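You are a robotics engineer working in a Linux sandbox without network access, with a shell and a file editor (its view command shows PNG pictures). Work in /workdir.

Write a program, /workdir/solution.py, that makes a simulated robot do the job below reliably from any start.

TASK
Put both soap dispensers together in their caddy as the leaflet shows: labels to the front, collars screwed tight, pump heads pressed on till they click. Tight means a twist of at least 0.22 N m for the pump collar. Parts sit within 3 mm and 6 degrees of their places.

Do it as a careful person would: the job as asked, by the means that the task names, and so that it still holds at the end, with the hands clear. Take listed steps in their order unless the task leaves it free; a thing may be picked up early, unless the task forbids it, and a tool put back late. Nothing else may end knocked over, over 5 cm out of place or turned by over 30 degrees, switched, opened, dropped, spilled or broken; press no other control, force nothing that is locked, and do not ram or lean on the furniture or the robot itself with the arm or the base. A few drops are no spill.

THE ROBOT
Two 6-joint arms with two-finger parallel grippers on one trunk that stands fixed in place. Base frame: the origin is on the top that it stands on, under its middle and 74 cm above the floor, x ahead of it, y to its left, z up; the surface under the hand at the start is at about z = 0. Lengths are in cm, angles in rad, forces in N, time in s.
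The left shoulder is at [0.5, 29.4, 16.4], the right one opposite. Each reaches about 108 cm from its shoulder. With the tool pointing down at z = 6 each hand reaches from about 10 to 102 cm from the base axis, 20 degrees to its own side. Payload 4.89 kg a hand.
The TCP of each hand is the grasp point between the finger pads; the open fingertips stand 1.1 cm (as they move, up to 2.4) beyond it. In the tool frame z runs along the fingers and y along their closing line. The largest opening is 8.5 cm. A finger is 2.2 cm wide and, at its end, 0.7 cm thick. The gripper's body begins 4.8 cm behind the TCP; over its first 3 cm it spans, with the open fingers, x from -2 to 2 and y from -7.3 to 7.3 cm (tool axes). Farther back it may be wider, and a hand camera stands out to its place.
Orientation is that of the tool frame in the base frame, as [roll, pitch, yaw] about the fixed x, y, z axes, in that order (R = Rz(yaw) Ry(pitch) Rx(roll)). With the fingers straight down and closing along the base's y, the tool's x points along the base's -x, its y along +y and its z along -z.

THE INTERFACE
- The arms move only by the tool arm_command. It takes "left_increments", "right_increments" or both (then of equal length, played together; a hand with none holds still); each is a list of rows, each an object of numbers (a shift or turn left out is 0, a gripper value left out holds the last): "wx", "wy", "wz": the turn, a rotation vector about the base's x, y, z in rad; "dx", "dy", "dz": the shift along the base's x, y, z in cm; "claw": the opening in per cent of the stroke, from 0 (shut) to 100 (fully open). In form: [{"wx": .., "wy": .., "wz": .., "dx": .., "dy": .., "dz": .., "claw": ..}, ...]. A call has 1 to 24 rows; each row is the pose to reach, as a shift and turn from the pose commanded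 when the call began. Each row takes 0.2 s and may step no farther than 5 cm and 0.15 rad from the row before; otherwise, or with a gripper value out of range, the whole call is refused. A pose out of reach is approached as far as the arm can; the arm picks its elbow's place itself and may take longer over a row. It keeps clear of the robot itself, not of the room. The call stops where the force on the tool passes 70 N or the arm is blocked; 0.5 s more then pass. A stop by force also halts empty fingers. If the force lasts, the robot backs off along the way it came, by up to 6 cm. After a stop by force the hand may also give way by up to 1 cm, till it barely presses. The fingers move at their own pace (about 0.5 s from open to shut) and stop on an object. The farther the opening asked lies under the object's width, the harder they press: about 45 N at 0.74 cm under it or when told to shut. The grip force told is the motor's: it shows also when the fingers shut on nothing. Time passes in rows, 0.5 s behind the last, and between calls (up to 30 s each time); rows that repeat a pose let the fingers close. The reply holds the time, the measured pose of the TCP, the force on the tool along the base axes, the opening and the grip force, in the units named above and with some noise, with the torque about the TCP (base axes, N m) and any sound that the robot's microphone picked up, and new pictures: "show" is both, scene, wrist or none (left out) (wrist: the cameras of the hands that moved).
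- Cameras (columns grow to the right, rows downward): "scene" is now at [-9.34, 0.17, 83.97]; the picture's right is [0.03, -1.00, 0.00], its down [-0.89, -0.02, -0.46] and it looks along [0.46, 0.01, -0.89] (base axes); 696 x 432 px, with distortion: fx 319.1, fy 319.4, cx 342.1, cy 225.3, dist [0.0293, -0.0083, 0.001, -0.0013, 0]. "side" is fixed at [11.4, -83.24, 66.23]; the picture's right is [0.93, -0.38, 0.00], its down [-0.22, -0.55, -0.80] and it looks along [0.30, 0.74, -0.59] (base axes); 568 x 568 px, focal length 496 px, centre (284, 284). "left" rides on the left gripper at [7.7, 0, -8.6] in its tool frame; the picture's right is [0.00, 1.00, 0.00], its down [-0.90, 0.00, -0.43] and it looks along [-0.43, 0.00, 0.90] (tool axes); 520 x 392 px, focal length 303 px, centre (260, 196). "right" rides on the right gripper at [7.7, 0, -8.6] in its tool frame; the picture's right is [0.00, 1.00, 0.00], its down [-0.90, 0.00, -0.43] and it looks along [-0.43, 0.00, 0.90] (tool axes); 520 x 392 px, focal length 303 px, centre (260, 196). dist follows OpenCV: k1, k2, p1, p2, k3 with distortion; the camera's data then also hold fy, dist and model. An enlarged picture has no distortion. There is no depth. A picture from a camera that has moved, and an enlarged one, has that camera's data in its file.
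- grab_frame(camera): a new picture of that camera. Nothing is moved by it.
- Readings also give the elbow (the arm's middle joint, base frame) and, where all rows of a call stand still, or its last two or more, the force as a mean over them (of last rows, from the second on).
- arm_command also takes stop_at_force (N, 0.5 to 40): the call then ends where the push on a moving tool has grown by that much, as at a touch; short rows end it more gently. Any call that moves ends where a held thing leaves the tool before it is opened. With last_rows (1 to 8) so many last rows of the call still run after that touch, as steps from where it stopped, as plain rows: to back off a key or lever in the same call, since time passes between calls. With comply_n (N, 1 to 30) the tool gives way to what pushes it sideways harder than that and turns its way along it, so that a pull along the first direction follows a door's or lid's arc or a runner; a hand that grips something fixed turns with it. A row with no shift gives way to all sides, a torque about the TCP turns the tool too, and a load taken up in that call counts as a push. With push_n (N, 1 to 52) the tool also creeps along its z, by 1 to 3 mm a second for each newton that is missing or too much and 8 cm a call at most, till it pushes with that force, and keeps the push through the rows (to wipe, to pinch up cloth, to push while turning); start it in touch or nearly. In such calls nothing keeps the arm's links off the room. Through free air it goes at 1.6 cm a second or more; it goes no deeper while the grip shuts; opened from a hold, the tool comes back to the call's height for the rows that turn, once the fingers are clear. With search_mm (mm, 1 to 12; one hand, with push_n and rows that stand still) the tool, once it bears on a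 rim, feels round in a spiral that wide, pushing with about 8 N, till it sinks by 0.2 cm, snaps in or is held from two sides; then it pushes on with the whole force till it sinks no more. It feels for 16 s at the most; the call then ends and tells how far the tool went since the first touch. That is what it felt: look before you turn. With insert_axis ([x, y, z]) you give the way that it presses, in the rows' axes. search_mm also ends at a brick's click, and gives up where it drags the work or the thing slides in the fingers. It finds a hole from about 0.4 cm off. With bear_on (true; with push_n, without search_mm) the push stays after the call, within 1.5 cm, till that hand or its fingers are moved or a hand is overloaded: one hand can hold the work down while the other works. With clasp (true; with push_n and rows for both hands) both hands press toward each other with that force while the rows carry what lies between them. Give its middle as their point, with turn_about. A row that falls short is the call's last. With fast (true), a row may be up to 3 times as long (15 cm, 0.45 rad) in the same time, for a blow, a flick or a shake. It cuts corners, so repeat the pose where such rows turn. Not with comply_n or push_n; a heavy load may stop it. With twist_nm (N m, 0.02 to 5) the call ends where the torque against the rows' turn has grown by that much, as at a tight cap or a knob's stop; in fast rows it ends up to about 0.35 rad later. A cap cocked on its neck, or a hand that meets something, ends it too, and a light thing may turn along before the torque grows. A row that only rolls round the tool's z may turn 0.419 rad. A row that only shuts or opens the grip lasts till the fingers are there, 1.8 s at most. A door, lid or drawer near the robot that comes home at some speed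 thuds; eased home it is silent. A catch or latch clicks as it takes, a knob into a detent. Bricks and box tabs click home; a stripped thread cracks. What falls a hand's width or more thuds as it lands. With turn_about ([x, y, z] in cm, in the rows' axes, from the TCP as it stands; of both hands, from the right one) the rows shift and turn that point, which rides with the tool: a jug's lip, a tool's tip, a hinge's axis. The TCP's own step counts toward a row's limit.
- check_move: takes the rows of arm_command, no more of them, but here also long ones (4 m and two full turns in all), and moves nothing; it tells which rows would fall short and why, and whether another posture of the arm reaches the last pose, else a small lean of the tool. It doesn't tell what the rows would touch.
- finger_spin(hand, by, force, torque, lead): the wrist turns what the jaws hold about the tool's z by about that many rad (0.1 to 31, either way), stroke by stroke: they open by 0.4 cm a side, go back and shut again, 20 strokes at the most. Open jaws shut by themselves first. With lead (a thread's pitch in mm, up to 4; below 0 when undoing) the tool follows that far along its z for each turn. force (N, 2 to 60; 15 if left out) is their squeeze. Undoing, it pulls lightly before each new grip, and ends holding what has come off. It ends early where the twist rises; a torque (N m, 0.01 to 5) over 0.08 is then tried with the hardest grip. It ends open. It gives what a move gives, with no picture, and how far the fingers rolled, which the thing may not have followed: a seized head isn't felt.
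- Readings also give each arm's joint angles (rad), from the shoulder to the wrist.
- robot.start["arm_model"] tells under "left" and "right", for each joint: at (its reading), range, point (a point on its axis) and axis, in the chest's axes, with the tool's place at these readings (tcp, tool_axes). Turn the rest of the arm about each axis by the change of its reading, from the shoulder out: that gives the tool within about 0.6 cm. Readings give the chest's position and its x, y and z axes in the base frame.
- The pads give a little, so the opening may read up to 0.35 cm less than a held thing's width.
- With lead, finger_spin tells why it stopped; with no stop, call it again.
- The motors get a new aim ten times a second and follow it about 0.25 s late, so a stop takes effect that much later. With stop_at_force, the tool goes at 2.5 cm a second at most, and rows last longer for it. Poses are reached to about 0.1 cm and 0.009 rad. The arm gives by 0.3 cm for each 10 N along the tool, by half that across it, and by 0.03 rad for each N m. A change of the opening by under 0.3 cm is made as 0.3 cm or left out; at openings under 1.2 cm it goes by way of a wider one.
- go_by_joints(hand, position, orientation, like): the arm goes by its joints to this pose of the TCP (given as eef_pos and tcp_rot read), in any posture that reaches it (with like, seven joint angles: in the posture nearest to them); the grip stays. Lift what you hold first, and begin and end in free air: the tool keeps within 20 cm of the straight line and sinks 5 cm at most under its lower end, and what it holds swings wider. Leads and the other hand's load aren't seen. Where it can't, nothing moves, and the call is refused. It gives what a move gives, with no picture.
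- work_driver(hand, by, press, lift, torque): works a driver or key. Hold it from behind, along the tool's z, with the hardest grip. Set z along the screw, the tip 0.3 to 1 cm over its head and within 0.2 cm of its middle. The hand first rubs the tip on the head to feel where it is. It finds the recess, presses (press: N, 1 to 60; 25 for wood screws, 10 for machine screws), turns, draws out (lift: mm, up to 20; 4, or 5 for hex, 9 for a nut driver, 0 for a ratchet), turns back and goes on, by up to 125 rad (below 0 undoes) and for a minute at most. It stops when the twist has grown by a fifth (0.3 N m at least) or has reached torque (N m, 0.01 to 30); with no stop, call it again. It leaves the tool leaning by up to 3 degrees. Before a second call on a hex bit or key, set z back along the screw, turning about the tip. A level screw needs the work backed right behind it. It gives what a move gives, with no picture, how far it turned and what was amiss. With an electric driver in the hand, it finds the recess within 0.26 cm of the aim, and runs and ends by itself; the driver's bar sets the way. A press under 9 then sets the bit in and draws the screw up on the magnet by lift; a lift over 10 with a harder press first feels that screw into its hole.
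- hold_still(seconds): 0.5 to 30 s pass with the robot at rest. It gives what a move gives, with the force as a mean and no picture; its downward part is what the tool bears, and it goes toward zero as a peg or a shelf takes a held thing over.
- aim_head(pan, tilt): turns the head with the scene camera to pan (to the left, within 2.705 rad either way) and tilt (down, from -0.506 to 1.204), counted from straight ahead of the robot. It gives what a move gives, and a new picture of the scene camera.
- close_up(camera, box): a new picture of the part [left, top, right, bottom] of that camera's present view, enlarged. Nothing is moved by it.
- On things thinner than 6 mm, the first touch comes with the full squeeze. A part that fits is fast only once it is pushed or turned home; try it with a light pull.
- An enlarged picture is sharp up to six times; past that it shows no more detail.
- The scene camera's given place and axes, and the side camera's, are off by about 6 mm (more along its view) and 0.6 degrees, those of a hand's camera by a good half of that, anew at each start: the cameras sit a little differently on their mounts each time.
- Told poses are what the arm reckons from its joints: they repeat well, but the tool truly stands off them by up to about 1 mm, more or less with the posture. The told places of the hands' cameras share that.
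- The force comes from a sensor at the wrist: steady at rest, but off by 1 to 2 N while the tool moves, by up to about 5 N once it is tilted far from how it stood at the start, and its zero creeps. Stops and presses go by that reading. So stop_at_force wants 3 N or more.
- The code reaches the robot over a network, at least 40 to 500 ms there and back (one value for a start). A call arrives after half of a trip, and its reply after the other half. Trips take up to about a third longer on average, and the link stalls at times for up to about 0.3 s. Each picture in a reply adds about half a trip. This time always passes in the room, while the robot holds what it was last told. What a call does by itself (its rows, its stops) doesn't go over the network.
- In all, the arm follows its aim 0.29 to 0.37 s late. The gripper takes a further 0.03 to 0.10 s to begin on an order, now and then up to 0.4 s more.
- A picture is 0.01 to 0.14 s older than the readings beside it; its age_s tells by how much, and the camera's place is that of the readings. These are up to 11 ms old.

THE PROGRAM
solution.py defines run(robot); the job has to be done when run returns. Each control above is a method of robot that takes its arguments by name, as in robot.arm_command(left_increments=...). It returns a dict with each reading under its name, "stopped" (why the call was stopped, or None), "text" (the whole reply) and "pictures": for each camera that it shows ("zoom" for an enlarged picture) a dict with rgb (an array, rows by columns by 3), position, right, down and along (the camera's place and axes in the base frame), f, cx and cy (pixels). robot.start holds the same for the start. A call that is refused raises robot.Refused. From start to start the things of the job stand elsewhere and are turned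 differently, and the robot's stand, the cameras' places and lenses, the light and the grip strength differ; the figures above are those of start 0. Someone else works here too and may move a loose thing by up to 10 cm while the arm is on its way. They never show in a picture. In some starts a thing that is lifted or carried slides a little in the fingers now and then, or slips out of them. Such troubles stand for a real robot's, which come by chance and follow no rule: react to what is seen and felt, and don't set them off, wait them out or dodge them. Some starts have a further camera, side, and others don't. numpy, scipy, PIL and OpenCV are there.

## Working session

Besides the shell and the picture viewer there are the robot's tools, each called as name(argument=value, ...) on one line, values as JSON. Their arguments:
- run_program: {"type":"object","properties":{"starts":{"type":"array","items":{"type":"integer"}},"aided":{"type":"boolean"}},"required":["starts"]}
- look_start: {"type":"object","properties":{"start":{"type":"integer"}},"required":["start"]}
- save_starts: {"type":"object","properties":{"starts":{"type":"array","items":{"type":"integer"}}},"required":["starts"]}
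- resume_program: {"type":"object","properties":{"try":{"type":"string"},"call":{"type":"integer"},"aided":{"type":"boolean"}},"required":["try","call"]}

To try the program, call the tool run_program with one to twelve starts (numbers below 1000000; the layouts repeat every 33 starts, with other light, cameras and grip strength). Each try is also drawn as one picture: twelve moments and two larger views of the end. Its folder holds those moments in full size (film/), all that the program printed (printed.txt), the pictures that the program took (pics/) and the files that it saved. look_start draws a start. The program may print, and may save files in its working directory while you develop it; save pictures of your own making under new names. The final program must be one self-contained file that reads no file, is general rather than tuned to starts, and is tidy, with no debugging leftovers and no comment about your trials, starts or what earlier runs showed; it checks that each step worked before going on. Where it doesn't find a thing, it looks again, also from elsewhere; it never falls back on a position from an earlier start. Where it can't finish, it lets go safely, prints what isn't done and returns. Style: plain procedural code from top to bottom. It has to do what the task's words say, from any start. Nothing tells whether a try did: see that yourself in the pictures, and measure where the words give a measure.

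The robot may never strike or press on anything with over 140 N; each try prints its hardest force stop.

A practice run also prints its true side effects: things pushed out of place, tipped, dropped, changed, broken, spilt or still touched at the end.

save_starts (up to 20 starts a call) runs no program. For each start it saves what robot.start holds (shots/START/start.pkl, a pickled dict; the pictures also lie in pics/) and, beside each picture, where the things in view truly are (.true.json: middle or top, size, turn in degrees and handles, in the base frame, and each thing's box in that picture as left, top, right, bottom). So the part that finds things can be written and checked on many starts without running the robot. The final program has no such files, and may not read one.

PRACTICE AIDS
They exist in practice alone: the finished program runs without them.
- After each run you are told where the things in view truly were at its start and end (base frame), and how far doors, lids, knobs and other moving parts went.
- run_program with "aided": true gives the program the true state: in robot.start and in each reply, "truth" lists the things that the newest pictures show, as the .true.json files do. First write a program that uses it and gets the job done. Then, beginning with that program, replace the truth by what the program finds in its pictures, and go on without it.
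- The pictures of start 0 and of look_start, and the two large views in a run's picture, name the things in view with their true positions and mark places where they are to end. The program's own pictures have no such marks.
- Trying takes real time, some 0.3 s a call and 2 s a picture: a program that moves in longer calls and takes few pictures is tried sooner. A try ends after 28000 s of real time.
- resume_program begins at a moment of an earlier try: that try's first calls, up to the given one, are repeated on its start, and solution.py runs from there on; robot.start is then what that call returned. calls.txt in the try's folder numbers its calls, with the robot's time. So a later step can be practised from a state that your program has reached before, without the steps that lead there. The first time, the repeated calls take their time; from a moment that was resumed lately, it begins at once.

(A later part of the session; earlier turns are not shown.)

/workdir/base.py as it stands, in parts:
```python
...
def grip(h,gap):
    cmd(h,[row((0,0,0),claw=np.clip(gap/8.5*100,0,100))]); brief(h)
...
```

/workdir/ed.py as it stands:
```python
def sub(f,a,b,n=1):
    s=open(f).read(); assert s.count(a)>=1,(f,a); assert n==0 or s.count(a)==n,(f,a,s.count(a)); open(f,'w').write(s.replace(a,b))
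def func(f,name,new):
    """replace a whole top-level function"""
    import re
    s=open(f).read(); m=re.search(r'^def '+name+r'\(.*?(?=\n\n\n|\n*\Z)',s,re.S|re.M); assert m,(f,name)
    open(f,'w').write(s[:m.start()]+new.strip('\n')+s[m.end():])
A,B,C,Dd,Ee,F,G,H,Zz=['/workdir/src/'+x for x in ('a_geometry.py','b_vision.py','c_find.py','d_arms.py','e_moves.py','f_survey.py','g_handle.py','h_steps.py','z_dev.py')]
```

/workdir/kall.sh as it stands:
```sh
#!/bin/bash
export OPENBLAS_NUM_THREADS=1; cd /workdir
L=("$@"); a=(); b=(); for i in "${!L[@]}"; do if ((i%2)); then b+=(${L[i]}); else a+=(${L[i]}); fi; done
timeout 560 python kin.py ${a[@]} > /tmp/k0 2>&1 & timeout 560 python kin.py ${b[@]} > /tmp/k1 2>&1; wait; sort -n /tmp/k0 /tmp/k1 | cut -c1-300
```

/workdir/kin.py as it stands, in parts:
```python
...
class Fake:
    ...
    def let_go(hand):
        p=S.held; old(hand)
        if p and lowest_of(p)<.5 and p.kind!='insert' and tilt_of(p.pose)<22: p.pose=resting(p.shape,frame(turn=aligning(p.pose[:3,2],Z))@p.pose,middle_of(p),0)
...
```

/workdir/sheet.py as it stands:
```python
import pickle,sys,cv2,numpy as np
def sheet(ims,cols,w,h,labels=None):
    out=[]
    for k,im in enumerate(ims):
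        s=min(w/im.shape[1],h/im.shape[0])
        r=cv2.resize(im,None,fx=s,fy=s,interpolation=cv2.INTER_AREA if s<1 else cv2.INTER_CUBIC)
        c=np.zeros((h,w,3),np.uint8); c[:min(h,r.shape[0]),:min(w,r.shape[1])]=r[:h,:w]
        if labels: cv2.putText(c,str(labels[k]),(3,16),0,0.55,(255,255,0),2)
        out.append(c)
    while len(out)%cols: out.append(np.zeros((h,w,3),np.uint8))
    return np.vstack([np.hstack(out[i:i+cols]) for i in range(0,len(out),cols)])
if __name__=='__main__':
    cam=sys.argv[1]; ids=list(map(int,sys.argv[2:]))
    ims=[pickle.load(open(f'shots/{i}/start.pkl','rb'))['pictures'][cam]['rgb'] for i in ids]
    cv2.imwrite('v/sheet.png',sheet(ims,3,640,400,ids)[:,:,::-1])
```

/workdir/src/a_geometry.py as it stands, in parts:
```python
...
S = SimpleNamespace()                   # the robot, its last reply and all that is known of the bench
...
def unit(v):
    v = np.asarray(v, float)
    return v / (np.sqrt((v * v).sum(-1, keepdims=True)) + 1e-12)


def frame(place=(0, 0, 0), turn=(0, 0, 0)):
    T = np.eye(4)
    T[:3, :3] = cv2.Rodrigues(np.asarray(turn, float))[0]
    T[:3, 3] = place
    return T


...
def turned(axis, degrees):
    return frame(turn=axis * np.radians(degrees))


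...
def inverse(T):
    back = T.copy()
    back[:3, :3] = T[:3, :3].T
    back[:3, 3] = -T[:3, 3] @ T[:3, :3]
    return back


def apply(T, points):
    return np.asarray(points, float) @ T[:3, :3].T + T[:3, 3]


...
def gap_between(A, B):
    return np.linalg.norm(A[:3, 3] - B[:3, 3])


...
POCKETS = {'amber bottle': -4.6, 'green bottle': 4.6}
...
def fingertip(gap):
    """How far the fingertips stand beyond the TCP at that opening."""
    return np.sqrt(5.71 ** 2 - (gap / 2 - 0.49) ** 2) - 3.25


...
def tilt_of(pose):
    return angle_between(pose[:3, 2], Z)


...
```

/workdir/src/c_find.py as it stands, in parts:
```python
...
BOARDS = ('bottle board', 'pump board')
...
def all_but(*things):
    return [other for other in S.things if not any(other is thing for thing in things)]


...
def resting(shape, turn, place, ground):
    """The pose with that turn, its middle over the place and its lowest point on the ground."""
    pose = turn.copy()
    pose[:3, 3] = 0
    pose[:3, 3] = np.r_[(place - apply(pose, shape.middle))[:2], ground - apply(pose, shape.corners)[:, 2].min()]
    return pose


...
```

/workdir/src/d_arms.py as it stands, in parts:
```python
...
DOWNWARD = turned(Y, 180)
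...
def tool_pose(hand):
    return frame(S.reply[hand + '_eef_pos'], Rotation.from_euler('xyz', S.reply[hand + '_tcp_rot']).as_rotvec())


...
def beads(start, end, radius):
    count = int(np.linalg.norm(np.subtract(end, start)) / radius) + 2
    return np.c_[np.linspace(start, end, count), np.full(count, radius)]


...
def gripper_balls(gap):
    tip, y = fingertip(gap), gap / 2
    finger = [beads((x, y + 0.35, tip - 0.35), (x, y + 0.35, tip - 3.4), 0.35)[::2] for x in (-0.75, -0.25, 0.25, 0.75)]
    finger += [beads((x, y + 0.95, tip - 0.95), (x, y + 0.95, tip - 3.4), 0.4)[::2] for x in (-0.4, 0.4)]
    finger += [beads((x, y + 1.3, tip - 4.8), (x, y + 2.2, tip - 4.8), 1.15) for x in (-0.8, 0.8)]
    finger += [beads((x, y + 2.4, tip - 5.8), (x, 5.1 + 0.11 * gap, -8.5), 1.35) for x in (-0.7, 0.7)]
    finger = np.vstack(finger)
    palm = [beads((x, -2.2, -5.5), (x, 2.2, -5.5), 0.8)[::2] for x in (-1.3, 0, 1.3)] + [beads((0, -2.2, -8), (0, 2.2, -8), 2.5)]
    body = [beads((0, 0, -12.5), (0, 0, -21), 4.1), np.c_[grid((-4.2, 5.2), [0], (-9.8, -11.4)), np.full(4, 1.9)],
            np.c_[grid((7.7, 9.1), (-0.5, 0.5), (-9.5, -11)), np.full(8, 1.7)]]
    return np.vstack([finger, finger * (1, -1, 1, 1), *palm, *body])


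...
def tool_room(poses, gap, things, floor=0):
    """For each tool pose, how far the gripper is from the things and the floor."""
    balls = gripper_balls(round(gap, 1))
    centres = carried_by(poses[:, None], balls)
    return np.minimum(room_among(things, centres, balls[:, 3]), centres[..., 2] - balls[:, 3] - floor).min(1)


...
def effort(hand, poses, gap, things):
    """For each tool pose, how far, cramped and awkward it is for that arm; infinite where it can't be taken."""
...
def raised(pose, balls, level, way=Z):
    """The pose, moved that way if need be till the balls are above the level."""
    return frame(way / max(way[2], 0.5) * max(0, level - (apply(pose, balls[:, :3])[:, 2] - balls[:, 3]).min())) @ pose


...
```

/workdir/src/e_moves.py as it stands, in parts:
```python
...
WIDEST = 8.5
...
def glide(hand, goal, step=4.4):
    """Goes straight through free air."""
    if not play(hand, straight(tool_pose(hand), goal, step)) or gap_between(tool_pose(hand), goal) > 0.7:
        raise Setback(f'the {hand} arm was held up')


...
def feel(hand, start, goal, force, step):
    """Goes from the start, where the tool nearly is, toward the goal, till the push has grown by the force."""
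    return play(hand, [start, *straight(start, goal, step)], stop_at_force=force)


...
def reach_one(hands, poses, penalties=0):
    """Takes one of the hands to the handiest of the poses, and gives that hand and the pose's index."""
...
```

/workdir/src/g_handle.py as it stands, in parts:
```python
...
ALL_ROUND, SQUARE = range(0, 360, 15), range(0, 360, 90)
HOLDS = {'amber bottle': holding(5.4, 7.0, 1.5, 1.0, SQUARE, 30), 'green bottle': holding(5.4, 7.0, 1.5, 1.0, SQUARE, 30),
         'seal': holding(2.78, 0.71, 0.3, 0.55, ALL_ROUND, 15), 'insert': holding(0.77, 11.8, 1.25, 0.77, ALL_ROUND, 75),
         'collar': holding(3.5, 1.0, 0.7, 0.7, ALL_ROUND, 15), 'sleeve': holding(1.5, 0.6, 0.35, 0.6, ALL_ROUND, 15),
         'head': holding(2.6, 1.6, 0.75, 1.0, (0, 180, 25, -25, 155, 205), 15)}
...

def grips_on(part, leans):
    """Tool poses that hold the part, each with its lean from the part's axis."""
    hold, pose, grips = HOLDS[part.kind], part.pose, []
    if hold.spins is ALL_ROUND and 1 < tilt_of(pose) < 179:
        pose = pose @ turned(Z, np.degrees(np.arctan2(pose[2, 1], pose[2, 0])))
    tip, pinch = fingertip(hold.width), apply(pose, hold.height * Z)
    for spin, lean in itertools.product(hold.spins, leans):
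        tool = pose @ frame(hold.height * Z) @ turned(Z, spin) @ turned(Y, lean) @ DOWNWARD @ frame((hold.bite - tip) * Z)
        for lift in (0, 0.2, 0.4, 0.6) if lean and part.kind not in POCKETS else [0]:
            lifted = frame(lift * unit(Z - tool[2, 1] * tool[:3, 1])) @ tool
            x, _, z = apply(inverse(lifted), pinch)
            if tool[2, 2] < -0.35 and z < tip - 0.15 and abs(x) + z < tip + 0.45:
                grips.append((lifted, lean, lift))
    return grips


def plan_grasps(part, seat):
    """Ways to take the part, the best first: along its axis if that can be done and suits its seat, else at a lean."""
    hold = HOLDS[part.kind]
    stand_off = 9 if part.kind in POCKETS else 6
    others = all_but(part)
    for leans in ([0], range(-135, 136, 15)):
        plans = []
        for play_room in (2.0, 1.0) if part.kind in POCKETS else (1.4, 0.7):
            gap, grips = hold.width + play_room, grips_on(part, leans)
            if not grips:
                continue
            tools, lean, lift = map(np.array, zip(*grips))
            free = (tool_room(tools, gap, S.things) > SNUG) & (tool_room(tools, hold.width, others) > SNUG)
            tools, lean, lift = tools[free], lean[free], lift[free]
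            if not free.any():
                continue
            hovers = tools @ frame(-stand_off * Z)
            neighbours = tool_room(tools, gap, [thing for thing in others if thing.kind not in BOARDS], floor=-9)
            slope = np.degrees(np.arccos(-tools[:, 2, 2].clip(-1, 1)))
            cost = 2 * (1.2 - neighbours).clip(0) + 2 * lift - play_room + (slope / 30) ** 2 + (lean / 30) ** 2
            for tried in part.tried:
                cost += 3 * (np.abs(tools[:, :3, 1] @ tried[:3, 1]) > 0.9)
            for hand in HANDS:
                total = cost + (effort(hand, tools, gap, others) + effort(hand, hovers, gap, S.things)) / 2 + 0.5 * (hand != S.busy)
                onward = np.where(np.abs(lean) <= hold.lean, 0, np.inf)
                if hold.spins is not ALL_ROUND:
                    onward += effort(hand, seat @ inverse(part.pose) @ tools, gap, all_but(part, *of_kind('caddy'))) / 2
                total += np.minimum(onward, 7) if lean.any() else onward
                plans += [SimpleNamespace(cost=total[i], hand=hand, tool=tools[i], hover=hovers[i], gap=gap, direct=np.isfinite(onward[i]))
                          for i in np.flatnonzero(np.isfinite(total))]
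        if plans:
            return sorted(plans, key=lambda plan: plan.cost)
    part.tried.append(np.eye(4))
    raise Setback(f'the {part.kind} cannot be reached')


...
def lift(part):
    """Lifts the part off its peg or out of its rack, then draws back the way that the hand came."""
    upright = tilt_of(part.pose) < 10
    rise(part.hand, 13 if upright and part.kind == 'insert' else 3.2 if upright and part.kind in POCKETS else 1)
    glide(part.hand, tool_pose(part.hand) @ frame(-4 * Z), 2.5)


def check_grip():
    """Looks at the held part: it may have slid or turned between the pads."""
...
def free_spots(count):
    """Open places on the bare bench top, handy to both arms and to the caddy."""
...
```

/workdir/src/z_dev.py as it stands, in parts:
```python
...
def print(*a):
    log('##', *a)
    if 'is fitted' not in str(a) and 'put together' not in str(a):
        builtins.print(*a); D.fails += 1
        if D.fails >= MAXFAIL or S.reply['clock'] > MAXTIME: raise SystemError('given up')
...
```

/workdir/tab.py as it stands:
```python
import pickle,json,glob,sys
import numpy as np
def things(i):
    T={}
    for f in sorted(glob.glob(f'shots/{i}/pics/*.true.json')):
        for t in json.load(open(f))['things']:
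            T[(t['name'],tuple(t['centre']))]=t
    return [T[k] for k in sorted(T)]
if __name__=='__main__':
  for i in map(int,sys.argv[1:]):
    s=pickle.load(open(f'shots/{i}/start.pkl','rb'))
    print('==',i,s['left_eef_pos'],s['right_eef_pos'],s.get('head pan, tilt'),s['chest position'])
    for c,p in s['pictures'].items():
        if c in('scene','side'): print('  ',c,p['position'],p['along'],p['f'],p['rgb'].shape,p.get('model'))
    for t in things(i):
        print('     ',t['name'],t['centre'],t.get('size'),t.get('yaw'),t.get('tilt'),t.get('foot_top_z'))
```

```bash
cd /workdir && cat kin.py dev.py sh.py tab2.py
```

```text
"""Kinematic dry run of the planner on true layouts (no vision, no contact)."""
import sys; from dev import *
from tab import things as true_things
class Refused(Exception): pass
class Fake:
    Refused=Refused
    def __init__(s,start): s.start=start; s.r=dict(start); s.rows=0; s.minroom=9
    def arm_command(s,**k):
        hand='left' if 'left_increments' in k else 'right'; rows=k[hand+'_increments']; now=tool_pose(hand); r=dict(s.r)
        row=rows[-1]; T=nudged(now,np.array([row[a] for a in('dx','dy','dz')]),np.array([row[a] for a in('wx','wy','wz')]),now[:3,3])
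        q,ok=postures(hand,T[None])
        if not ok[0]: s.bad.append(('unreach',hand,T[:3,3].round(1)))
        r[hand+'_eef_pos']=T[:3,3]; r[hand+'_tcp_rot']=Rotation.from_matrix(T[:3,:3]).as_euler('xyz'); j=np.zeros(7); j[TURNING]=q[0]; r[hand+'_joint angles']=j
        if 'claw' in rows[0]: r[hand+'_finger_gap']=rows[0]['claw']*.085
        r['clock']+=len(rows)*.2+.8; r['stopped']=None; r['text']=''; s.r=r; return r
def setup(n,rng):
    start=pickle.load(open(f'/workdir/shots/{n}/start.pkl','rb')); R=Fake(start); R.bad=[]; begin(R); TT=[]
    for t in true_things(n):
        th=from_truth(t)
        if th is None: continue
        if t['tilt']:
            h=rng.uniform(0,360); turn=turned(Z,h)@turned(Y,t['tilt'])@turned(Z,90*rng.integers(4)); P=resting(th.shape,turn,np.array(t['centre']),max(0,t['foot_top_z'][0])); th.pose=P
        th.score=.5; TT.append(th)
    b=[t for t in TT if t.kind=='pump board']
    if not b: i=[t for t in TT if t.kind=='insert'][0]; b=[make_thing('pump board',frame(np.r_[np.mean([x.pose[:2,3] for x in TT if x.kind=='head'],0)+(2.7,0),0])@turned(Z,180))]; TT+=b
    if not [t for t in TT if t.kind=='basket']: TT.append(make_thing('basket',frame(b[0].pose[:3,3]+(1,-30.5,0))@turned(Z,180)))
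    return R,TT,b[0]
def take_hold(hand,part):
    set_gap(hand,HOLDS[part.kind].width-.1); part.hand,part.gap,part.grip=hand,gap_of(hand),inverse(tool_pose(hand))@part.pose; S.held=part
def stub():
    import dev
    g=vars(dev)
    g.update(look=lambda *a:None,recognise=lambda *a:None,face_label=lambda *a:True,label_signs=lambda *a:np.array([1.,-1,-1,-1]),check_grip=lambda:None,sight_seat=lambda *a:True,take_hold=take_hold,
      score_of=lambda *a:1,sights_of=lambda *a:[],eye_pose=lambda v:frame((30,0,40)),tighten=lambda h,c,s:setattr(S,'held',None),press_home=lambda *a:True,fit=lambda *a:1,refit=lambda *a:1,fit_mount=lambda *a:[1],sights=lambda *a:[])
    def survey(): raise Setback('survey')
    g['survey']=survey
    old=g['let_go']
    def let_go(hand):
        p=S.held; old(hand)
        if p and lowest_of(p)<.5 and p.kind!='insert' and tilt_of(p.pose)<22: p.pose=resting(p.shape,frame(turn=aligning(p.pose[:3,2],Z))@p.pose,middle_of(p),0)
    g['let_go']=let_go
    oldsd=g['set_down']
    def set_down(): p=S.held; S.sd.append(p.kind[:5]+'(%.0f,%.0f)%s'%(*p.pose[:2,3],p.hand[0])); oldsd(); S.sd[-1]+='%.0f'%tilt_of(p.pose)
    g['set_down']=set_down
    g['print']=lambda *a:(S.msgs.append(a[0]) if 'fitted' not in a[0] else None)
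def why(hand,T,gap,things):
    q,ok=postures(hand,T[None])
    if not ok[0]: return 'unreach'+str(q[0].round(1))
    c,r,l=body_of(hand,T[None],q,gap); room=room_at(hand,T[None],q,gap,things)[0]; i=room.argmin()
    d={t.kind:room_among([t],c[:,i:i+1],r[i:i+1])[0,0] for t in things}; k=min(d,key=d.get)
    return f'{room[i]:.2f} link{l[i]} r{r[i]} {k if abs(d[k]-room[i])<.01 else "self"} q{q[0].round(1)}'
def explain(part,N=8):
    import builtins
    builtins.print(part.kind,part.pose[:3,3],tilt_of(part.pose),part.pose[:3,2])
    g=HOLDS[part.kind].width+.7; G=grips_on(part,range(-135,136,15)); rm=tool_room(np.array([x[0] for x in G]),g,S.things)
    for i in np.argsort(-rm)[:N]:
        T,lean,lift=G[i]
        builtins.print('  lean',lean,lift,'z',T[:3,2].round(1),'x',T[:3,0].round(1),'room %.2f'%rm[i],' | '.join(why(h,T,g,all_but(part))+' HOV '+why(h,T@frame(-6*Z),g,S.things)[:30] for h in HANDS))
if __name__=='__main__':
  stub()
  for n in map(int,sys.argv[1:]):
    t0=time.time(); R,TT,b=setup(n%100,np.random.default_rng(n)); S.msgs=[]; S.sd=[]
    S.things.append(make_thing('unknown',np.eye(4))); nv=[len(overview('right'))]; of_kind('walls')[0].pose=frame(b.pose[:3,3]); nv.append(len(overview('left')))
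    S.things+=[t for t in TT if t.kind=='caddy']; calibrate('left'); calibrate('right'); S.fruitless=True
    S.things=all_but(*of_kind('unknown','caddy'))+TT; S.outdated=False; t1=S.reply['clock']; nv+=[len(overview('right')),len(overview('left'))]
    for k,c in STOCK.items():
        while len(of_kind(k))<c:
            S.held=make_thing(k,np.eye(4)); p=free_spots(1)[0]; S.held.pose=frame(p); S.things.append(S.held); S.held.score=.5; S.held=None; S.sd.append('+'+k)
    t2=S.reply['clock']
    for bottle in sorted(of_kind(*POCKETS), key=lambda bottle: gap_between(bottle.pose, of_kind('caddy')[0].pose)): S.stacks[bottle.kind] = S.stacks.pop(bottle.kind)
    for _ in range(30):
        if not open_jobs() or len(S.msgs)>4 or len(S.sd)>8: break
        try: install()
        except Setback as e:
            import traceback; tb=traceback.extract_tb(e.__traceback__); S.msgs.append(str(e)+' @'+'<'.join(f.name for f in tb[:1:-1])+str(open_jobs()[0])+(f' held{S.held.hand}{S.held.pose[:3,3].round(0)} tilt{tilt_of(S.held.pose):.0f} z{tool_pose(S.held.hand)[:3,2].round(1)}' if S.held else '')); back_off()
    if os.environ.get('WHY') and open_jobs():
        for part in loose(open_jobs()[0][0] if open_jobs()[0][0]!='bottle' else open_jobs()[0][1]): explain(part)
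    print(n,'views',nv,len(S.calibrated),'t %.0f %.0f'%(t1,S.reply['clock']-t2),'cpu %.0f'%(time.time()-t0),'OPEN %d'%len(open_jobs()) if open_jobs() else 'ok',S.sd,S.msgs[:1],R.bad[:2],flush=True)
import glob,pickle,time,sys,os
for _f in sorted(glob.glob('/workdir/src/[a-y]_*.py')): exec(compile(open(_f).read(),_f,'exec'))
from sheet import sheet
np.set_printoptions(precision=3,suppress=True,linewidth=200)
M0=frame((7.7,0,-8.6),(0,-0.4446,0))@turned(Z,90)
def reset():
    S.mount={h:M0 for h in HANDS}; S.correction={h:np.eye(4) for h in HANDS}; S.things=[]; S.outdated=False
def load(d,pat):
    out=[]
    for f in sorted(glob.glob(f'{d}/{pat}.pkl')):
        p=pickle.load(open(f,'rb')); v=make_view(p['hand'],p,p['gap']); v.rgb=p['rgb']; v.name=os.path.basename(f)[:-4]; v.truth=p.get('truth'); out.append(v)
    return out
NAMES={'soap caddy':'caddy','hand soap bottle':'amber bottle','dish soap bottle':'green bottle','neck seal':'seal','pump insert':'insert','pump collar':'collar','stem sleeve':'sleeve','pump head':'head','linen basket':'basket','leaflet':'leaflet','bottle board':'bottle board','pump board':'pump board'}
def from_truth(t):
    k=NAMES.get(t['name'])
    if k is None: return None
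    T=turned(Z,t['yaw']-90); T[:3,3]=t['centre']-T[:3,:3]@SHAPES[k].middle
    if k in('caddy','leaflet','basket','bottle board','pump board'): T[2,3]=0
    elif not t['tilt']: T[2,3]=t['foot_top_z'][0]
    th=make_thing(k,T); th.tilt=t['tilt']; th.centre=np.array(t['centre']); return th
def truth(d): return [from_truth(t) for t in pickle.load(open(d+'/truth.p','rb')).values()]
def draw(view,things,k=1,gamma=0.7,crop=None,others=()):
    im=cv2.resize((255*(view.rgb/255.)**gamma).astype('u1'),None,fx=k,fy=k,interpolation=cv2.INTER_CUBIC)
    for t in things:
        if t is None: continue
        e=outline(t.shape,t.pose,eye_pose(view)[:3,3],planes_in([view.fingers,*others]),200); P=apply(t.pose,e.point); O=getattr(e,'outward',P)
        for (u,v),o in zip((project(view,P)+.5)*k-.5,O):
            if 0<=u<im.shape[1]-1 and 0<=v<im.shape[0]-1: im[int(round(v)),int(round(u))]=(0,255,0) if o.any() else (255,0,255); im[int(round(v)),int(round(u))+1 if u<im.shape[1]-2 else 0]=im[int(round(v)),int(round(u))]
    if crop is not None:
        c=(project(view,crop[0])+.5)*k; r=int(crop[1]*pixels_per_cm(view,crop[0])*k/2); im=cv2.getRectSubPix(im,(2*r,2*r),(float(round(c[0]))-.5,float(round(c[1]))-.5))
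    return im[::-1,::-1].copy()
def show(ims,cols,w,h,labels=None,name='a'): cv2.imwrite(f'/workdir/v/{name}.png',sheet(ims,cols,w,h,labels)[:,:,::-1])
DIRS=sorted(glob.glob('/workdir/runs/013_start*'))
def calib(d):
    reset(); f=d+'/corr.p'
    if os.path.exists(f): S.correction=pickle.load(open(f,'rb'))

def fixtures(d):
    S.things=[make_thing(k,T) for k,T in pickle.load(open(d+'/fix.p','rb'))]+[make_thing('arm base',frame((6,y,0))) for y in (42,-42)]+[make_thing('mast',np.eye(4))]
def err(t,T):
    g=min((x for x in T if x and (x.kind==t.kind or 1)),key=lambda x:np.linalg.norm(x.centre-middle_of(t))); return g,middle_of(t)-g.centre

def kload(f):
    """Restores the state saved with a picture of a dev run."""
    p=pickle.load(open(f,'rb')); p['rgb']=cv2.imdecode(p['jpg'],-1); S.mount,S.correction=p['mount'],p['correction']; S.things=[]; S.held=None; S.stacks={k:{} for k in POCKETS}; S.outdated=False
    for k,P,sc,fitted,held in p['things']:
        if k not in SHAPES: continue
        t=make_thing(k,P); t.score=sc; S.things.append(t)
        if held: S.held=t
    v=make_view(p['hand'],p,p['gap']); v.rgb=p['rgb']; v.truth=p['truth']; v.why=p['why']; v.name=os.path.basename(f)[:-4]
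    return v
def terr(t,v):
    c=[x for x in v.truth if NAMES.get(x['name'])==t.kind]
    if not c: return ''
    g=min(c,key=lambda x:np.linalg.norm(middle_of(t)-x['centre'])); return f"err{(middle_of(t)-g['centre']).round(2)} tt{g['tilt']}"

def stload(f):
    saved=pickle.load(open(f,'rb')); start=saved.pop('start'); last=saved.pop('last',None); vars(S).update(saved); S.robot=SimpleNamespace(start=start); S.reply=last; S.views=[]
    for t in S.things+S.spares: t.shape=SHAPES[t.kind]
    S.arms={h:make_arm(h) for h in HANDS}
import sys,cv2,pickle,os
from sheet import sheet
# usage: sh.py out cols w h files...   (pkl pictures are turned by 180 degrees)
out,cols,w,h=sys.argv[1],int(sys.argv[2]),int(sys.argv[3]),int(sys.argv[4])
ims=[pickle.load(open(f,'rb'))['rgb'][::-1,::-1].copy() if f.endswith('pkl') else cv2.imread(f)[:,:,::-1] for f in sys.argv[5:]]
cv2.imwrite(out,sheet(ims,cols,w,h,[os.path.basename(f)[:-4] for f in sys.argv[5:]])[:,:,::-1])
import pickle,sys
from tab import things
for i in map(int,sys.argv[1:]):
    s=pickle.load(open(f'shots/{i}/start.pkl','rb'))
    T=things(i)
    print('==',i,'head' if 'head pan, tilt' in s else '', 'L',s['left_eef_pos'],'R',s['right_eef_pos'])
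    from collections import defaultdict
    D=defaultdict(list)
    for t in T:
        if t['name'] in('napkin',): continue
        D[t['name']].append(f"{t['centre']} y{t.get('yaw'):.0f}"+(f" TILT{t['tilt']}" if t.get('tilt') else ''))
    print('   '+'; '.join(k.replace('pump ','').replace(' soap bottle','').replace('soap ','').replace('neck ','').replace('stem ','')+' '+' '.join(v) for k,v in D.items()).replace(', ',','))
```

```bash
cd /workdir && cat > /tmp/e1.py <<'EOF'
import sys; sys.path.insert(0,'/workdir')
from ed import *
func(G,'grips_on','''
def grips_on(part, leans):
    """Tool poses that hold the part, each with its lean from the part's axis and how far the pads are off their best place."""
    hold, pose, grips = HOLDS[part.kind], part.pose, []
    if hold.spins is ALL_ROUND and 1 < tilt_of(pose) < 179:
        pose = pose @ turned(Z, np.degrees(np.arctan2(pose[2, 1], pose[2, 0])))
    tip, pinch = fingertip(hold.width), apply(pose, hold.height * Z)
    for spin, lean in itertools.product(hold.spins, leans):
        tool = pose @ frame(hold.height * Z) @ turned(Z, spin) @ turned(Y, lean) @ DOWNWARD @ frame((hold.bite - tip) * Z)
        shifts = [0 * Z]
        if lean and part.kind not in POCKETS:
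            shifts += [lift * unit(Z - tool[2, 1] * tool[:3, 1]) for lift in (0.2, 0.4, 0.6)]
        elif part.kind in ('seal', 'sleeve'):
            shifts += [aside * tool[:3, 0] for aside in (-0.55, 0.55)]
        for shift in shifts:
            x, _, z = apply(inverse(frame(shift) @ tool), pinch)
            if tool[2, 2] < -0.35 and z < tip - 0.15 and abs(x) + z < tip + 0.45:
                grips.append((frame(shift) @ tool, lean, np.linalg.norm(shift)))
    return grips
''')
sub(G,"tools, lean, lift = map(np.array, zip(*grips))","tools, lean, off = map(np.array, zip(*grips))")
sub(G,"tools, lean, lift = tools[free], lean[free], lift[free]","tools, lean, off = tools[free], lean[free], off[free]")
sub(G,"""            neighbours = tool_room(tools, gap, [thing for thing in others if thing.kind not in BOARDS], floor=-9)
""","""            crowded = 2 * (1.2 - tool_room(frame(Z) @ tools, gap, others)).clip(0) + 6 * (0.3 - tool_room(tools, gap, others)).clip(0)
""")
sub(G,"cost = 2 * (1.2 - neighbours).clip(0) + 2 * lift - play_room","cost = crowded + 2 * off - play_room")
sub(Dd,"beads((x, y + 2.4, tip - 5.8), (x, 5.1 + 0.11 * gap, -8.5), 1.35)","beads((x, y + 2.4, tip - 5.8), (x, 5.1 + 0.11 * gap, -7.7 - 0.1 * gap), 1.35)")
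EOF
python /tmp/e1.py; export OPENBLAS_NUM_THREADS=1; WHY=1 timeout 280 python kin.py 8 > /tmp/k8 2>&1 & WHY=1 timeout 280 python kin.py 30 > /tmp/k30 2>&1; wait; cut -c1-260 /tmp/k8 /tmp/k30
```

```text
sleeve [ 50.7 -14.3   0. ] 0.00011459665254114654 [0. 0. 1.]
  lean 60 0.3999999999996 z [-0.8  0.4 -0.5] x [-0.4  0.2  0.9] room -0.10 unreach[ 0.6  1.9  0.3 -1.1  1.4  0.1] HOV unreach[ 0.6  1.9  0.3 -1.1  1 | -0.10 link5 r0.35 pump board q[0.1 0.8 1.5 1.3 1.1 0.3] HOV -0.73 link5 r4.1 walls q[0.  0
  lean -45 0.1999999999998 z [-0.6  0.3 -0.7] x [ 0.6 -0.3 -0.7] room -0.15 unreach[ 0.7  1.4  0.3  0.8  1.4 -3. ] HOV unreach[ 0.6  1.9  0.3 -1.1  1 | -0.15 link5 r0.35 pump board q[ 0.1  0.6  1.6  1.6  1.2 -2.7] HOV 1.90 link5 r1.35 leaflet q[ 0.
  lean 45 0.1999999999998 z [-0.6  0.3 -0.7] x [-0.6  0.3  0.7] room -0.15 unreach[0.7 1.4 0.3 0.8 1.4 0.1] HOV unreach[ 0.6  1.9  0.3 -1.1  1 | -0.15 link5 r0.35 pump board q[0.1 0.6 1.6 1.6 1.2 0.4] HOV 1.90 link5 r1.35 leaflet q[0.1
  lean 60 0.1999999999998 z [-0.8  0.4 -0.5] x [-0.4  0.2  0.9] room -0.19 unreach[ 0.6  1.9  0.3 -1.1  1.4  0.1] HOV unreach[ 0.6  1.9  0.3 -1.1  1 | -0.19 link5 r0.35 self q[0.1 0.8 1.5 1.3 1.1 0.3] HOV -0.73 link5 r4.1 walls q[0.  0
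  lean 60 0.3999999999996 z [-0.7  0.6 -0.5] x [-0.4  0.3  0.9] room -0.22 unreach[ 0.7  1.9  0.3 -1.1  1.6  0. ] HOV unreach[ 0.7  1.9  0.3 -1.1  1 | -0.22 link5 r0.35 pump board q[-0.   0.7  1.6  1.4  1.   0.4] HOV 2.90 link5 r4.1 walls q[-0.1  
  lean 45 0.0 z [-0.6  0.3 -0.7] x [-0.6  0.3  0.7] room -0.26 unreach[0.7 1.4 0.3 0.8 1.4 0.1] HOV unreach[ 0.6  1.9  0.3 -1.1  1 | -0.26 link5 r0.35 self q[0.1 0.6 1.6 1.6 1.2 0.4] HOV 1.90 link5 r1.35 leaflet q[0.1
  lean -45 0.0 z [-0.6  0.3 -0.7] x [ 0.6 -0.3 -0.7] room -0.26 unreach[ 0.7  1.4  0.3  0.8  1.4 -3. ] HOV unreach[ 0.6  1.9  0.3 -1.1  1 | -0.26 link5 r0.35 self q[ 0.1  0.6  1.6  1.6  1.2 -2.7] HOV 1.90 link5 r1.35 leaflet q[ 0.
  lean 60 0.1999999999998 z [-0.7  0.6 -0.5] x [-0.4  0.3  0.9] room -0.32 unreach[ 0.7  1.9  0.3 -1.1  1.6  0. ] HOV unreach[ 0.7  1.9  0.3 -1.1  1 | -0.32 link5 r0.35 pump board q[-0.   0.7  1.6  1.4  1.   0.4] HOV 2.81 link5 r0.35 self q[-0.1  
8 views [3, 3, 5, 7] 2 t 55 325 cpu 27 OPEN 3 ['amber(18,23)r35'] ["the sleeve cannot be reached @plan_grasps<grasp<fetch('sleeve', 'green bottle')"] []
30 views [3, 3, 5, 6] 2 t 55 337 cpu 30 ok [] ["no clear way was found @reach_one<put_on('sleeve', 'green bottle') heldright[ 40. -29.   6.] tilt0 z[ 0. -0. -1.]"] []
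```

```bash
cd /workdir && python tab2.py 8 30 6 14 17; cat tab.py; ls runs; ls runs/013_start140 | head -60; python - <<'EOF'
from tab import things
for t in things(8):
    if t['name'] in ('pump board','leaflet','stem sleeve','pump insert'): print(t)
EOF
```

```text
== 8  L [54.45, 13.48, 29.24] R [57.96, -32.13, 29.0]
   dish [20.6,43.0,5.7] y-73; hand [15.2,27.6,2.7] y-91 TILT90; leaflet [57.0,10.0,13.3] y-90; linen basket [37.0,-45.5,3.3] y-90; seal [16.9,13.9,0.4] y-179 [24.8,3.1,0.4] y137; collar [28.0,-23.0,2.0] y-90 [28.0,-7.0,2.0] y-90; head [34.7,-19.5,2.1] y-90 [34.7,-10.5,2.1] y-90; insert [43.5,-19.5,8.1] y-90 [43.5,-10.5,8.1] y-90; caddy [35.6,9.3,1.8] y-72; sleeve [39.5,-9.0,1.6] y179 [50.7,-14.3,0.6] y-161
== 30  L [59.82, 21.83, 28.94] R [51.98, -21.09, 26.59]
   bottle board [35.5,28.8,0.7] y-90; dish [44.6,40.7,6.3] y136 TILT17; hand [19.2,29.1,5.7] y1; leaflet [58.7,5.1,13.3] y-88; seal [22.9,11.9,0.4] y150 [40.8,23.1,1.4] y88; board [36.0,-20.0,5.7] y-90; collar [26.9,-29.6,2.0] y-64 [28.0,-12.0,2.0] y-90; head [34.6,-24.5,2.1] y-90 [34.6,-15.5,2.1] y-90; insert [43.5,-24.5,8.1] y-90 [43.5,-15.5,8.1] y-90; caddy [36.0,5.3,1.8] y-65; sleeve [37.5,-7.8,0.6] y35 [39.7,-28.7,1.6] y56
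== 6  L [55.24, 56.17, 35.61] R [55.73, -6.49, 26.45]
   dish [36.9,52.6,6.7] y31; hand [24.6,15.8,5.7] y69; leaflet [57.3,20.7,13.3] y-89; seal [18.4,24.0,0.4] y-68 [45.8,52.2,0.9] y-143 TILT39; board [33.9,-3.8,5.7] y-89; collar [25.2,-12.9,2.0] y171 [25.7,4.1,2.0] y-89; head [32.4,0.7,2.1] y-89 [32.6,-8.3,2.1] y-89; insert [41.3,0.9,8.1] y-89 [41.5,-8.1,8.1] y-89; caddy [35.1,19.9,1.8] y-89; sleeve [25.8,-8.4,1.6] y-72 [37.7,3.9,1.6] y-67
== 14  L [53.73, 16.07, 36.47] R [47.51, -35.54, 27.59]
   dish [18.6,11.2,5.7] y38; hand [27.5,37.3,5.7] y-90; leaflet [57.5,-1.3,13.3] y-90; seal [35.2,18.6,1.4] y-40 [36.2,29.9,1.4] y-154; board [34.6,-25.0,5.7] y-89; collar [26.5,-17.1,2.0] y-89 [26.6,-33.1,2.0] y-89; head [33.1,-19.6,2.1] y39 [33.3,-29.6,2.1] y-89; insert [42.0,-20.5,8.1] y-89 [42.1,-29.5,8.1] y-89; caddy [35.3,-0.7,1.8] y-88; sleeve [40.5,-34.1,1.6] y20 [44.0,6.7,0.6] y98
== 17  L [53.0, 18.37, 35.73] R [67.12, -36.52, 29.79]
   dish [44.5,38.8,6.7] y-5; hand [18.6,27.1,5.7] y-95; leaflet [60.3,7.7,13.3] y-84; linen basket [37.0,-45.5,3.3] y-90; seal [21.9,13.6,0.4] y114 [25.3,26.3,1.4] y-168; collar [26.2,-8.7,2.0] y167 [26.5,-22.0,2.0] y35; head [34.7,-19.5,2.1] y-90 [34.7,-10.5,2.1] y-90; insert [43.5,-19.5,8.1] y-90 [43.5,-10.5,8.1] y-90; caddy [34.1,7.7,1.8] y-78; sleeve [42.7,-5.5,1.6] y55 [58.2,-18.5,0.6] y92
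import pickle,json,glob,sys
import numpy as np
def things(i):
    T={}
    for f in sorted(glob.glob(f'shots/{i}/pics/*.true.json')):
        for t in json.load(open(f))['things']:
            T[(t['name'],tuple(t['centre']))]=t
    return [T[k] for k in sorted(T)]
if __name__=='__main__':
  for i in map(int,sys.argv[1:]):
    s=pickle.load(open(f'shots/{i}/start.pkl','rb'))
    print('==',i,s['left_eef_pos'],s['right_eef_pos'],s.get('head pan, tilt'),s['chest position'])
    for c,p in s['pictures'].items():
        if c in('scene','side'): print('  ',c,p['position'],p['along'],p['f'],p['rgb'].shape,p.get('model'))
    for t in things(i):
        print('     ',t['name'],t['centre'],t.get('size'),t.get('yaw'),t.get('tilt'),t.get('foot_top_z'))
002_start1
004_start1
005_start1
006_start1
007_start1
008_start1
009_start1
010_start1
011_start100
011_start101
011_start102
011_start103
011_start104
011_start105
011_start106
011_start107
011_start108
011_start109
011_start110
011_start111
012_start1
013_start132
013_start133
013_start134
013_start135
013_start136
013_start137
013_start138
013_start139
013_start140
013_start141
013_start142
013_start143
014_start7
015_start7
016_start7
017_start10
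017_start12
017_start14
017_start7
018_start10
019_start0
bot.p
c_bottle_1_0.pkl
c_bottle_1_1.pkl
c_bottle_5_0.pkl
c_bottle_5_1.pkl
c_collar_11_0.pkl
c_collar_9_0.pkl
c_head_10_0.pkl
c_head_12_0.pkl
c_insert_3_0.pkl
c_insert_7_0.pkl
c_seal_2_0.pkl
c_seal_6_0.pkl
c_sleeve_4_0.pkl
c_sleeve_8_0.pkl
calls.txt
corr.p
f_left.pkl
f_right.pkl
film
film.png
fix.p
k_left_0.pkl
k_left_1.pkl
k_left_2.pkl
k_left_3.pkl
k_right_0.pkl
k_right_1.pkl
k_right_2.pkl
k_right_3.pkl
log.txt
pics
printed.txt
s_left_0.pkl
s_left_1.pkl
s_left_2.pkl
s_left_3.pkl
s_right_0.pkl
s_right_1.pkl
solution.py
truth.p
{'name': 'leaflet', 'centre': [57.0, 10.0, 13.3], 'size': [42.0, 19.3, 26.5], 'yaw': -90.0, 'tilt': 0, 'foot_top_z': [0.0, 26.5], 'box': [40, 32, 343, 221]}
{'name': 'pump insert', 'centre': [43.5, -19.5, 8.1], 'size': [2.6, 2.6, 13.4], 'yaw': -90.0, 'tilt': 0, 'foot_top_z': [1.4, 14.8], 'box': [384, 198, 403, 242]}
{'name': 'pump insert', 'centre': [43.5, -10.5, 8.1], 'size': [2.6, 2.6, 13.4], 'yaw': -90.0, 'tilt': 0, 'foot_top_z': [1.4, 14.8], 'box': [324, 196, 342, 241]}
{'name': 'stem sleeve', 'centre': [39.5, -9.0, 1.6], 'size': [1.4, 1.4, 1.2], 'yaw': 179.0, 'tilt': 0, 'foot_top_z': [1.0, 2.2], 'box': [315, 256, 325, 268]}
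{'name': 'stem sleeve', 'centre': [50.7, -14.3, 0.6], 'size': [1.4, 1.4, 1.2], 'yaw': -161.0, 'tilt': 0, 'foot_top_z': [0.0, 1.2]}
```

```bash
cd /workdir && ls runs/018_start10 runs/019_start0 runs/019_start0/pics shots/8/pics; head -30 runs/018_start10/calls.txt; head runs/019_start0/calls.txt; python sh.py v/a.png 2 700 520 runs/013_start140/s_right_0.pkl runs/013_start140/s_right_1.pkl runs/013_start140/c_sleeve_4_0.pkl runs/013_start140/c_sleeve_8_0.pkl
```

```text
runs/018_start10:
film
film.png
pics
printed.txt
solution.py

runs/019_start0:
calls.txt
film
film.png
head.p
pics
printed.txt
solution.py

runs/019_start0/pics:
000_left.json
000_left.png
000_right.json
000_right.png
000_scene.json
000_scene.png
000_side.json
000_side.png
001_scene.json
001_scene.png
002_scene.json
002_scene.png
003_scene.json
003_scene.png
004_scene.json
004_scene.png
005_scene.json
005_scene.png
006_scene.json
006_scene.png

shots/8/pics:
000_left.json
000_left.png
000_left.true.json
000_right.json
000_right.png
000_right.true.json
000_scene.json
000_scene.png
000_scene.true.json
000_side.json
000_side.png
000_side.true.json
1 2.1 s aim_head
2 4.0 s aim_head
3 6.2 s aim_head
4 8.6 s aim_head
5 11.8 s aim_head
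6 14.2 s aim_headhead: cannot open 'runs/018_start10/calls.txt' for reading: No such file or directory
```

View /workdir/v/a.png

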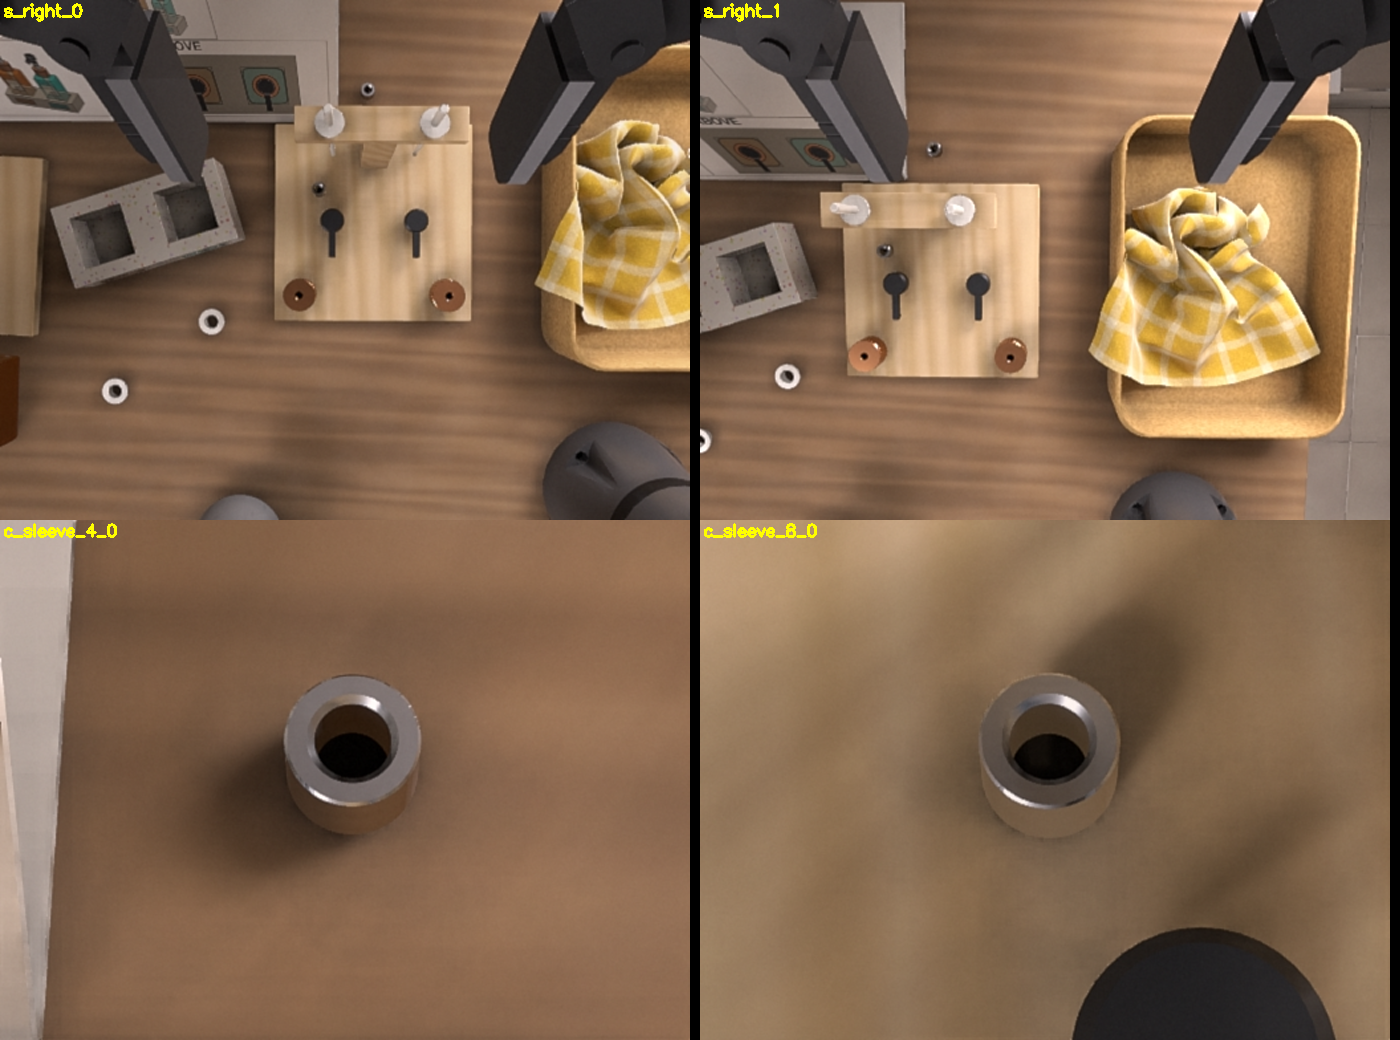

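```bash
cd /workdir && python - <<'EOF'
from ed import *
sub('kin.py',"for x in TT if x.kind=='head'],0)+(2.7,0),0]","for x in TT if x.kind=='insert'],0)-(7.5,0),0]")
EOF
export OPENBLAS_NUM_THREADS=1; WHY=1 timeout 280 python kin.py 8 > /tmp/k8 2>&1 & WHY=1 timeout 280 python kin.py 17 > /tmp/k30 2>&1; wait; cut -c1-260 /tmp/k8 /tmp/k30
```

```text
8 views [3, 3, 5, 7] 2 t 56 387 cpu 26 ok ['amber(18,23)r35'] [] []
17 views [3, 3, 5, 6] 2 t 56 339 cpu 19 ok [] [] []
```

```bash
cd /workdir && cat > /tmp/e1.py <<'EOF'
import sys; sys.path.insert(0,'/workdir')
from ed import *
func(G,'set_down','''
def set_down():
    """Puts the held part on a free place, as near to upright as the hand can turn it. A bottle that wouldn't stand is laid flat."""
    part, hand = S.held, S.held.hand
    check_grip()
    axis = part.grip[:3, 2]
    upright = np.degrees(np.arctan2(axis[0], -axis[2]))
    tilts = {max(0, abs(upright) - lean) for lean in (90, 75, 60, 45)}
    if part.kind in (*POCKETS, 'insert'):
        tilts = {90 if tilt > 10 or part.kind == 'insert' else tilt for tilt in tilts}
    balls, goals, costs = gripper_balls(round(part.gap, 1)), [], []
    for (rank, spot), heading, tilt in itertools.product(enumerate(free_spots(14)), range(0, 360, 30), tilts):
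        turn = turned(Z, heading) @ turned(Y, upright - np.copysign(tilt, upright)) @ DOWNWARD
        goal = resting(part.shape, turn @ part.grip, spot, 0) @ inverse(part.grip)
        goals.append(raised(goal, balls, 0.2))
        costs.append(tilt / 5 + rank / 4 + 20 * gap_between(goal, goals[-1]))
    goals = frame(0.3 * Z) @ np.array(goals)
    costs = np.array(costs) + (effort(hand, goals, WIDEST, all_but(part)) + effort(hand, goals @ frame(-6 * Z), WIDEST, all_but(part))) / 2
    _, index = reach_one([hand], frame(3 * Z) @ goals, penalties=costs)
    feel(hand, frame(3 * Z) @ goals[index], frame(-0.4 * Z) @ goals[index], 4, 0.25)
    let_go(hand)
    glide(hand, tool_pose(hand) @ frame(-6 * Z), 2.5)
''')
sub(G,"""            for tried in part.tried:""","""            detour = 7 - 1.5 * tool_room(inverse(part.pose) @ tools, gap, []).clip(-3, 0)
            for tried in part.tried:""")
sub(G,"np.minimum(onward, 7)","np.minimum(onward, detour)")
EOF
python /tmp/e1.py; ./kall.sh 0 5 8 9 16 24 26 28 32 105 108 124 205 208 224 109
```

```text
  if not play(hand, poses, None if is_holding(hand) else gap) or gap_between(tool_pose(hand), goal) > 1:
  if not play(hand, poses, None if is_holding(hand) else gap) or gap_between(tool_pose(hand), goal) > 1:
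  if not play(hand, straight(tool_pose(hand), goal, step)) or gap_between(tool_pose(hand), goal) > 0.7:
  if not play(hand, straight(tool_pose(hand), goal, step)) or gap_between(tool_pose(hand), goal) > 0.7:
  play(hand, [tool_pose(hand)], max(gap, 0))
  play(hand, [tool_pose(hand)], max(gap, 0))
  return play(hand, [start, *straight(start, goal, step)], stop_at_force=force)
  return play(hand, [start, *straight(start, goal, step)], stop_at_force=force)
/workdir/src/e_moves.py:41: UserWarning: Gimbal lock detected. Setting third angle to zero since it is not possible to uniquely determine all angles.
/workdir/src/e_moves.py:41: UserWarning: Gimbal lock detected. Setting third angle to zero since it is not possible to uniquely determine all angles.
/workdir/src/e_moves.py:46: UserWarning: Gimbal lock detected. Setting third angle to zero since it is not possible to uniquely determine all angles.
/workdir/src/e_moves.py:46: UserWarning: Gimbal lock detected. Setting third angle to zero since it is not possible to uniquely determine all angles.
/workdir/src/e_moves.py:56: UserWarning: Gimbal lock detected. Setting third angle to zero since it is not possible to uniquely determine all angles.
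/workdir/src/e_moves.py:56: UserWarning: Gimbal lock detected. Setting third angle to zero since it is not possible to uniquely determine all angles.
/workdir/src/e_moves.py:64: UserWarning: Gimbal lock detected. Setting third angle to zero since it is not possible to uniquely determine all angles.
/workdir/src/e_moves.py:64: UserWarning: Gimbal lock detected. Setting third angle to zero since it is not possible to uniquely determine all angles.
0 views [3, 3, 5, 6] 2 t 57 350 cpu 12 ok [] [] []
5 views [3, 3, 5, 7] 2 t 55 383 cpu 15 ok ['amber(28,59)l90', 'amber(51,43)l0'] [] []
8 views [3, 3, 5, 7] 2 t 56 398 cpu 16 ok ['amber(18,23)r90'] [] []
9 views [3, 3, 5, 6] 2 t 55 322 cpu 11 ok [] [] []
16 views [3, 3, 5, 7] 2 t 55 372 cpu 13 ok ['amber(33,55)l0'] [] []
24 views [3, 3, 5, 5] 2 t 55 370 cpu 13 ok ['green(24,36)r0'] [] []
26 views [3, 3, 5, 7] 2 t 56 374 cpu 13 ok ['green(49,52)l0'] [] []
28 views [3, 3, 4, 4] 2 t 57 443 cpu 21 ok ['green(47,30)l90', 'green(33,17)l90', 'green(31,16)r0'] [] []
32 views [3, 3, 5, 7] 2 t 56 364 cpu 14 ok ['green(17,54)l0'] [] []
105 views [3, 3, 5, 7] 2 t 55 362 cpu 15 ok ['amber(19,57)l0'] [] []
108 views [3, 3, 5, 7] 2 t 56 338 cpu 13 ok [] [] []
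109 views [3, 3, 5, 6] 2 t 55 348 cpu 20 OPEN 11 ['amber(28,43)r90', 'amber(24,3)r90', 'amber(24,3)r90', 'amber(24,3)r90', 'amber(24,3)r90', 'amber(24,3)r90', 'amber(24,3)r90', 'amber(24,3)r90', 'amber(24,3)r90', 'amber(24,3)r90', 'amber(24,3)r90'] ["the amber bottle could not be stood upright @fetc
124 views [3, 3, 5, 5] 2 t 55 352 cpu 12 ok ['green(21,44)l0'] [] []
205 views [3, 3, 5, 7] 2 t 55 374 cpu 14 ok ['amber(21,61)r0'] [] []
208 views [3, 3, 5, 7] 2 t 56 338 cpu 13 ok [] [] []
224 views [3, 3, 5, 5] 2 t 55 433 cpu 16 ok ['green(27,42)r90', 'green(25,-5)r90', 'green(18,-1)r0'] [] []
```

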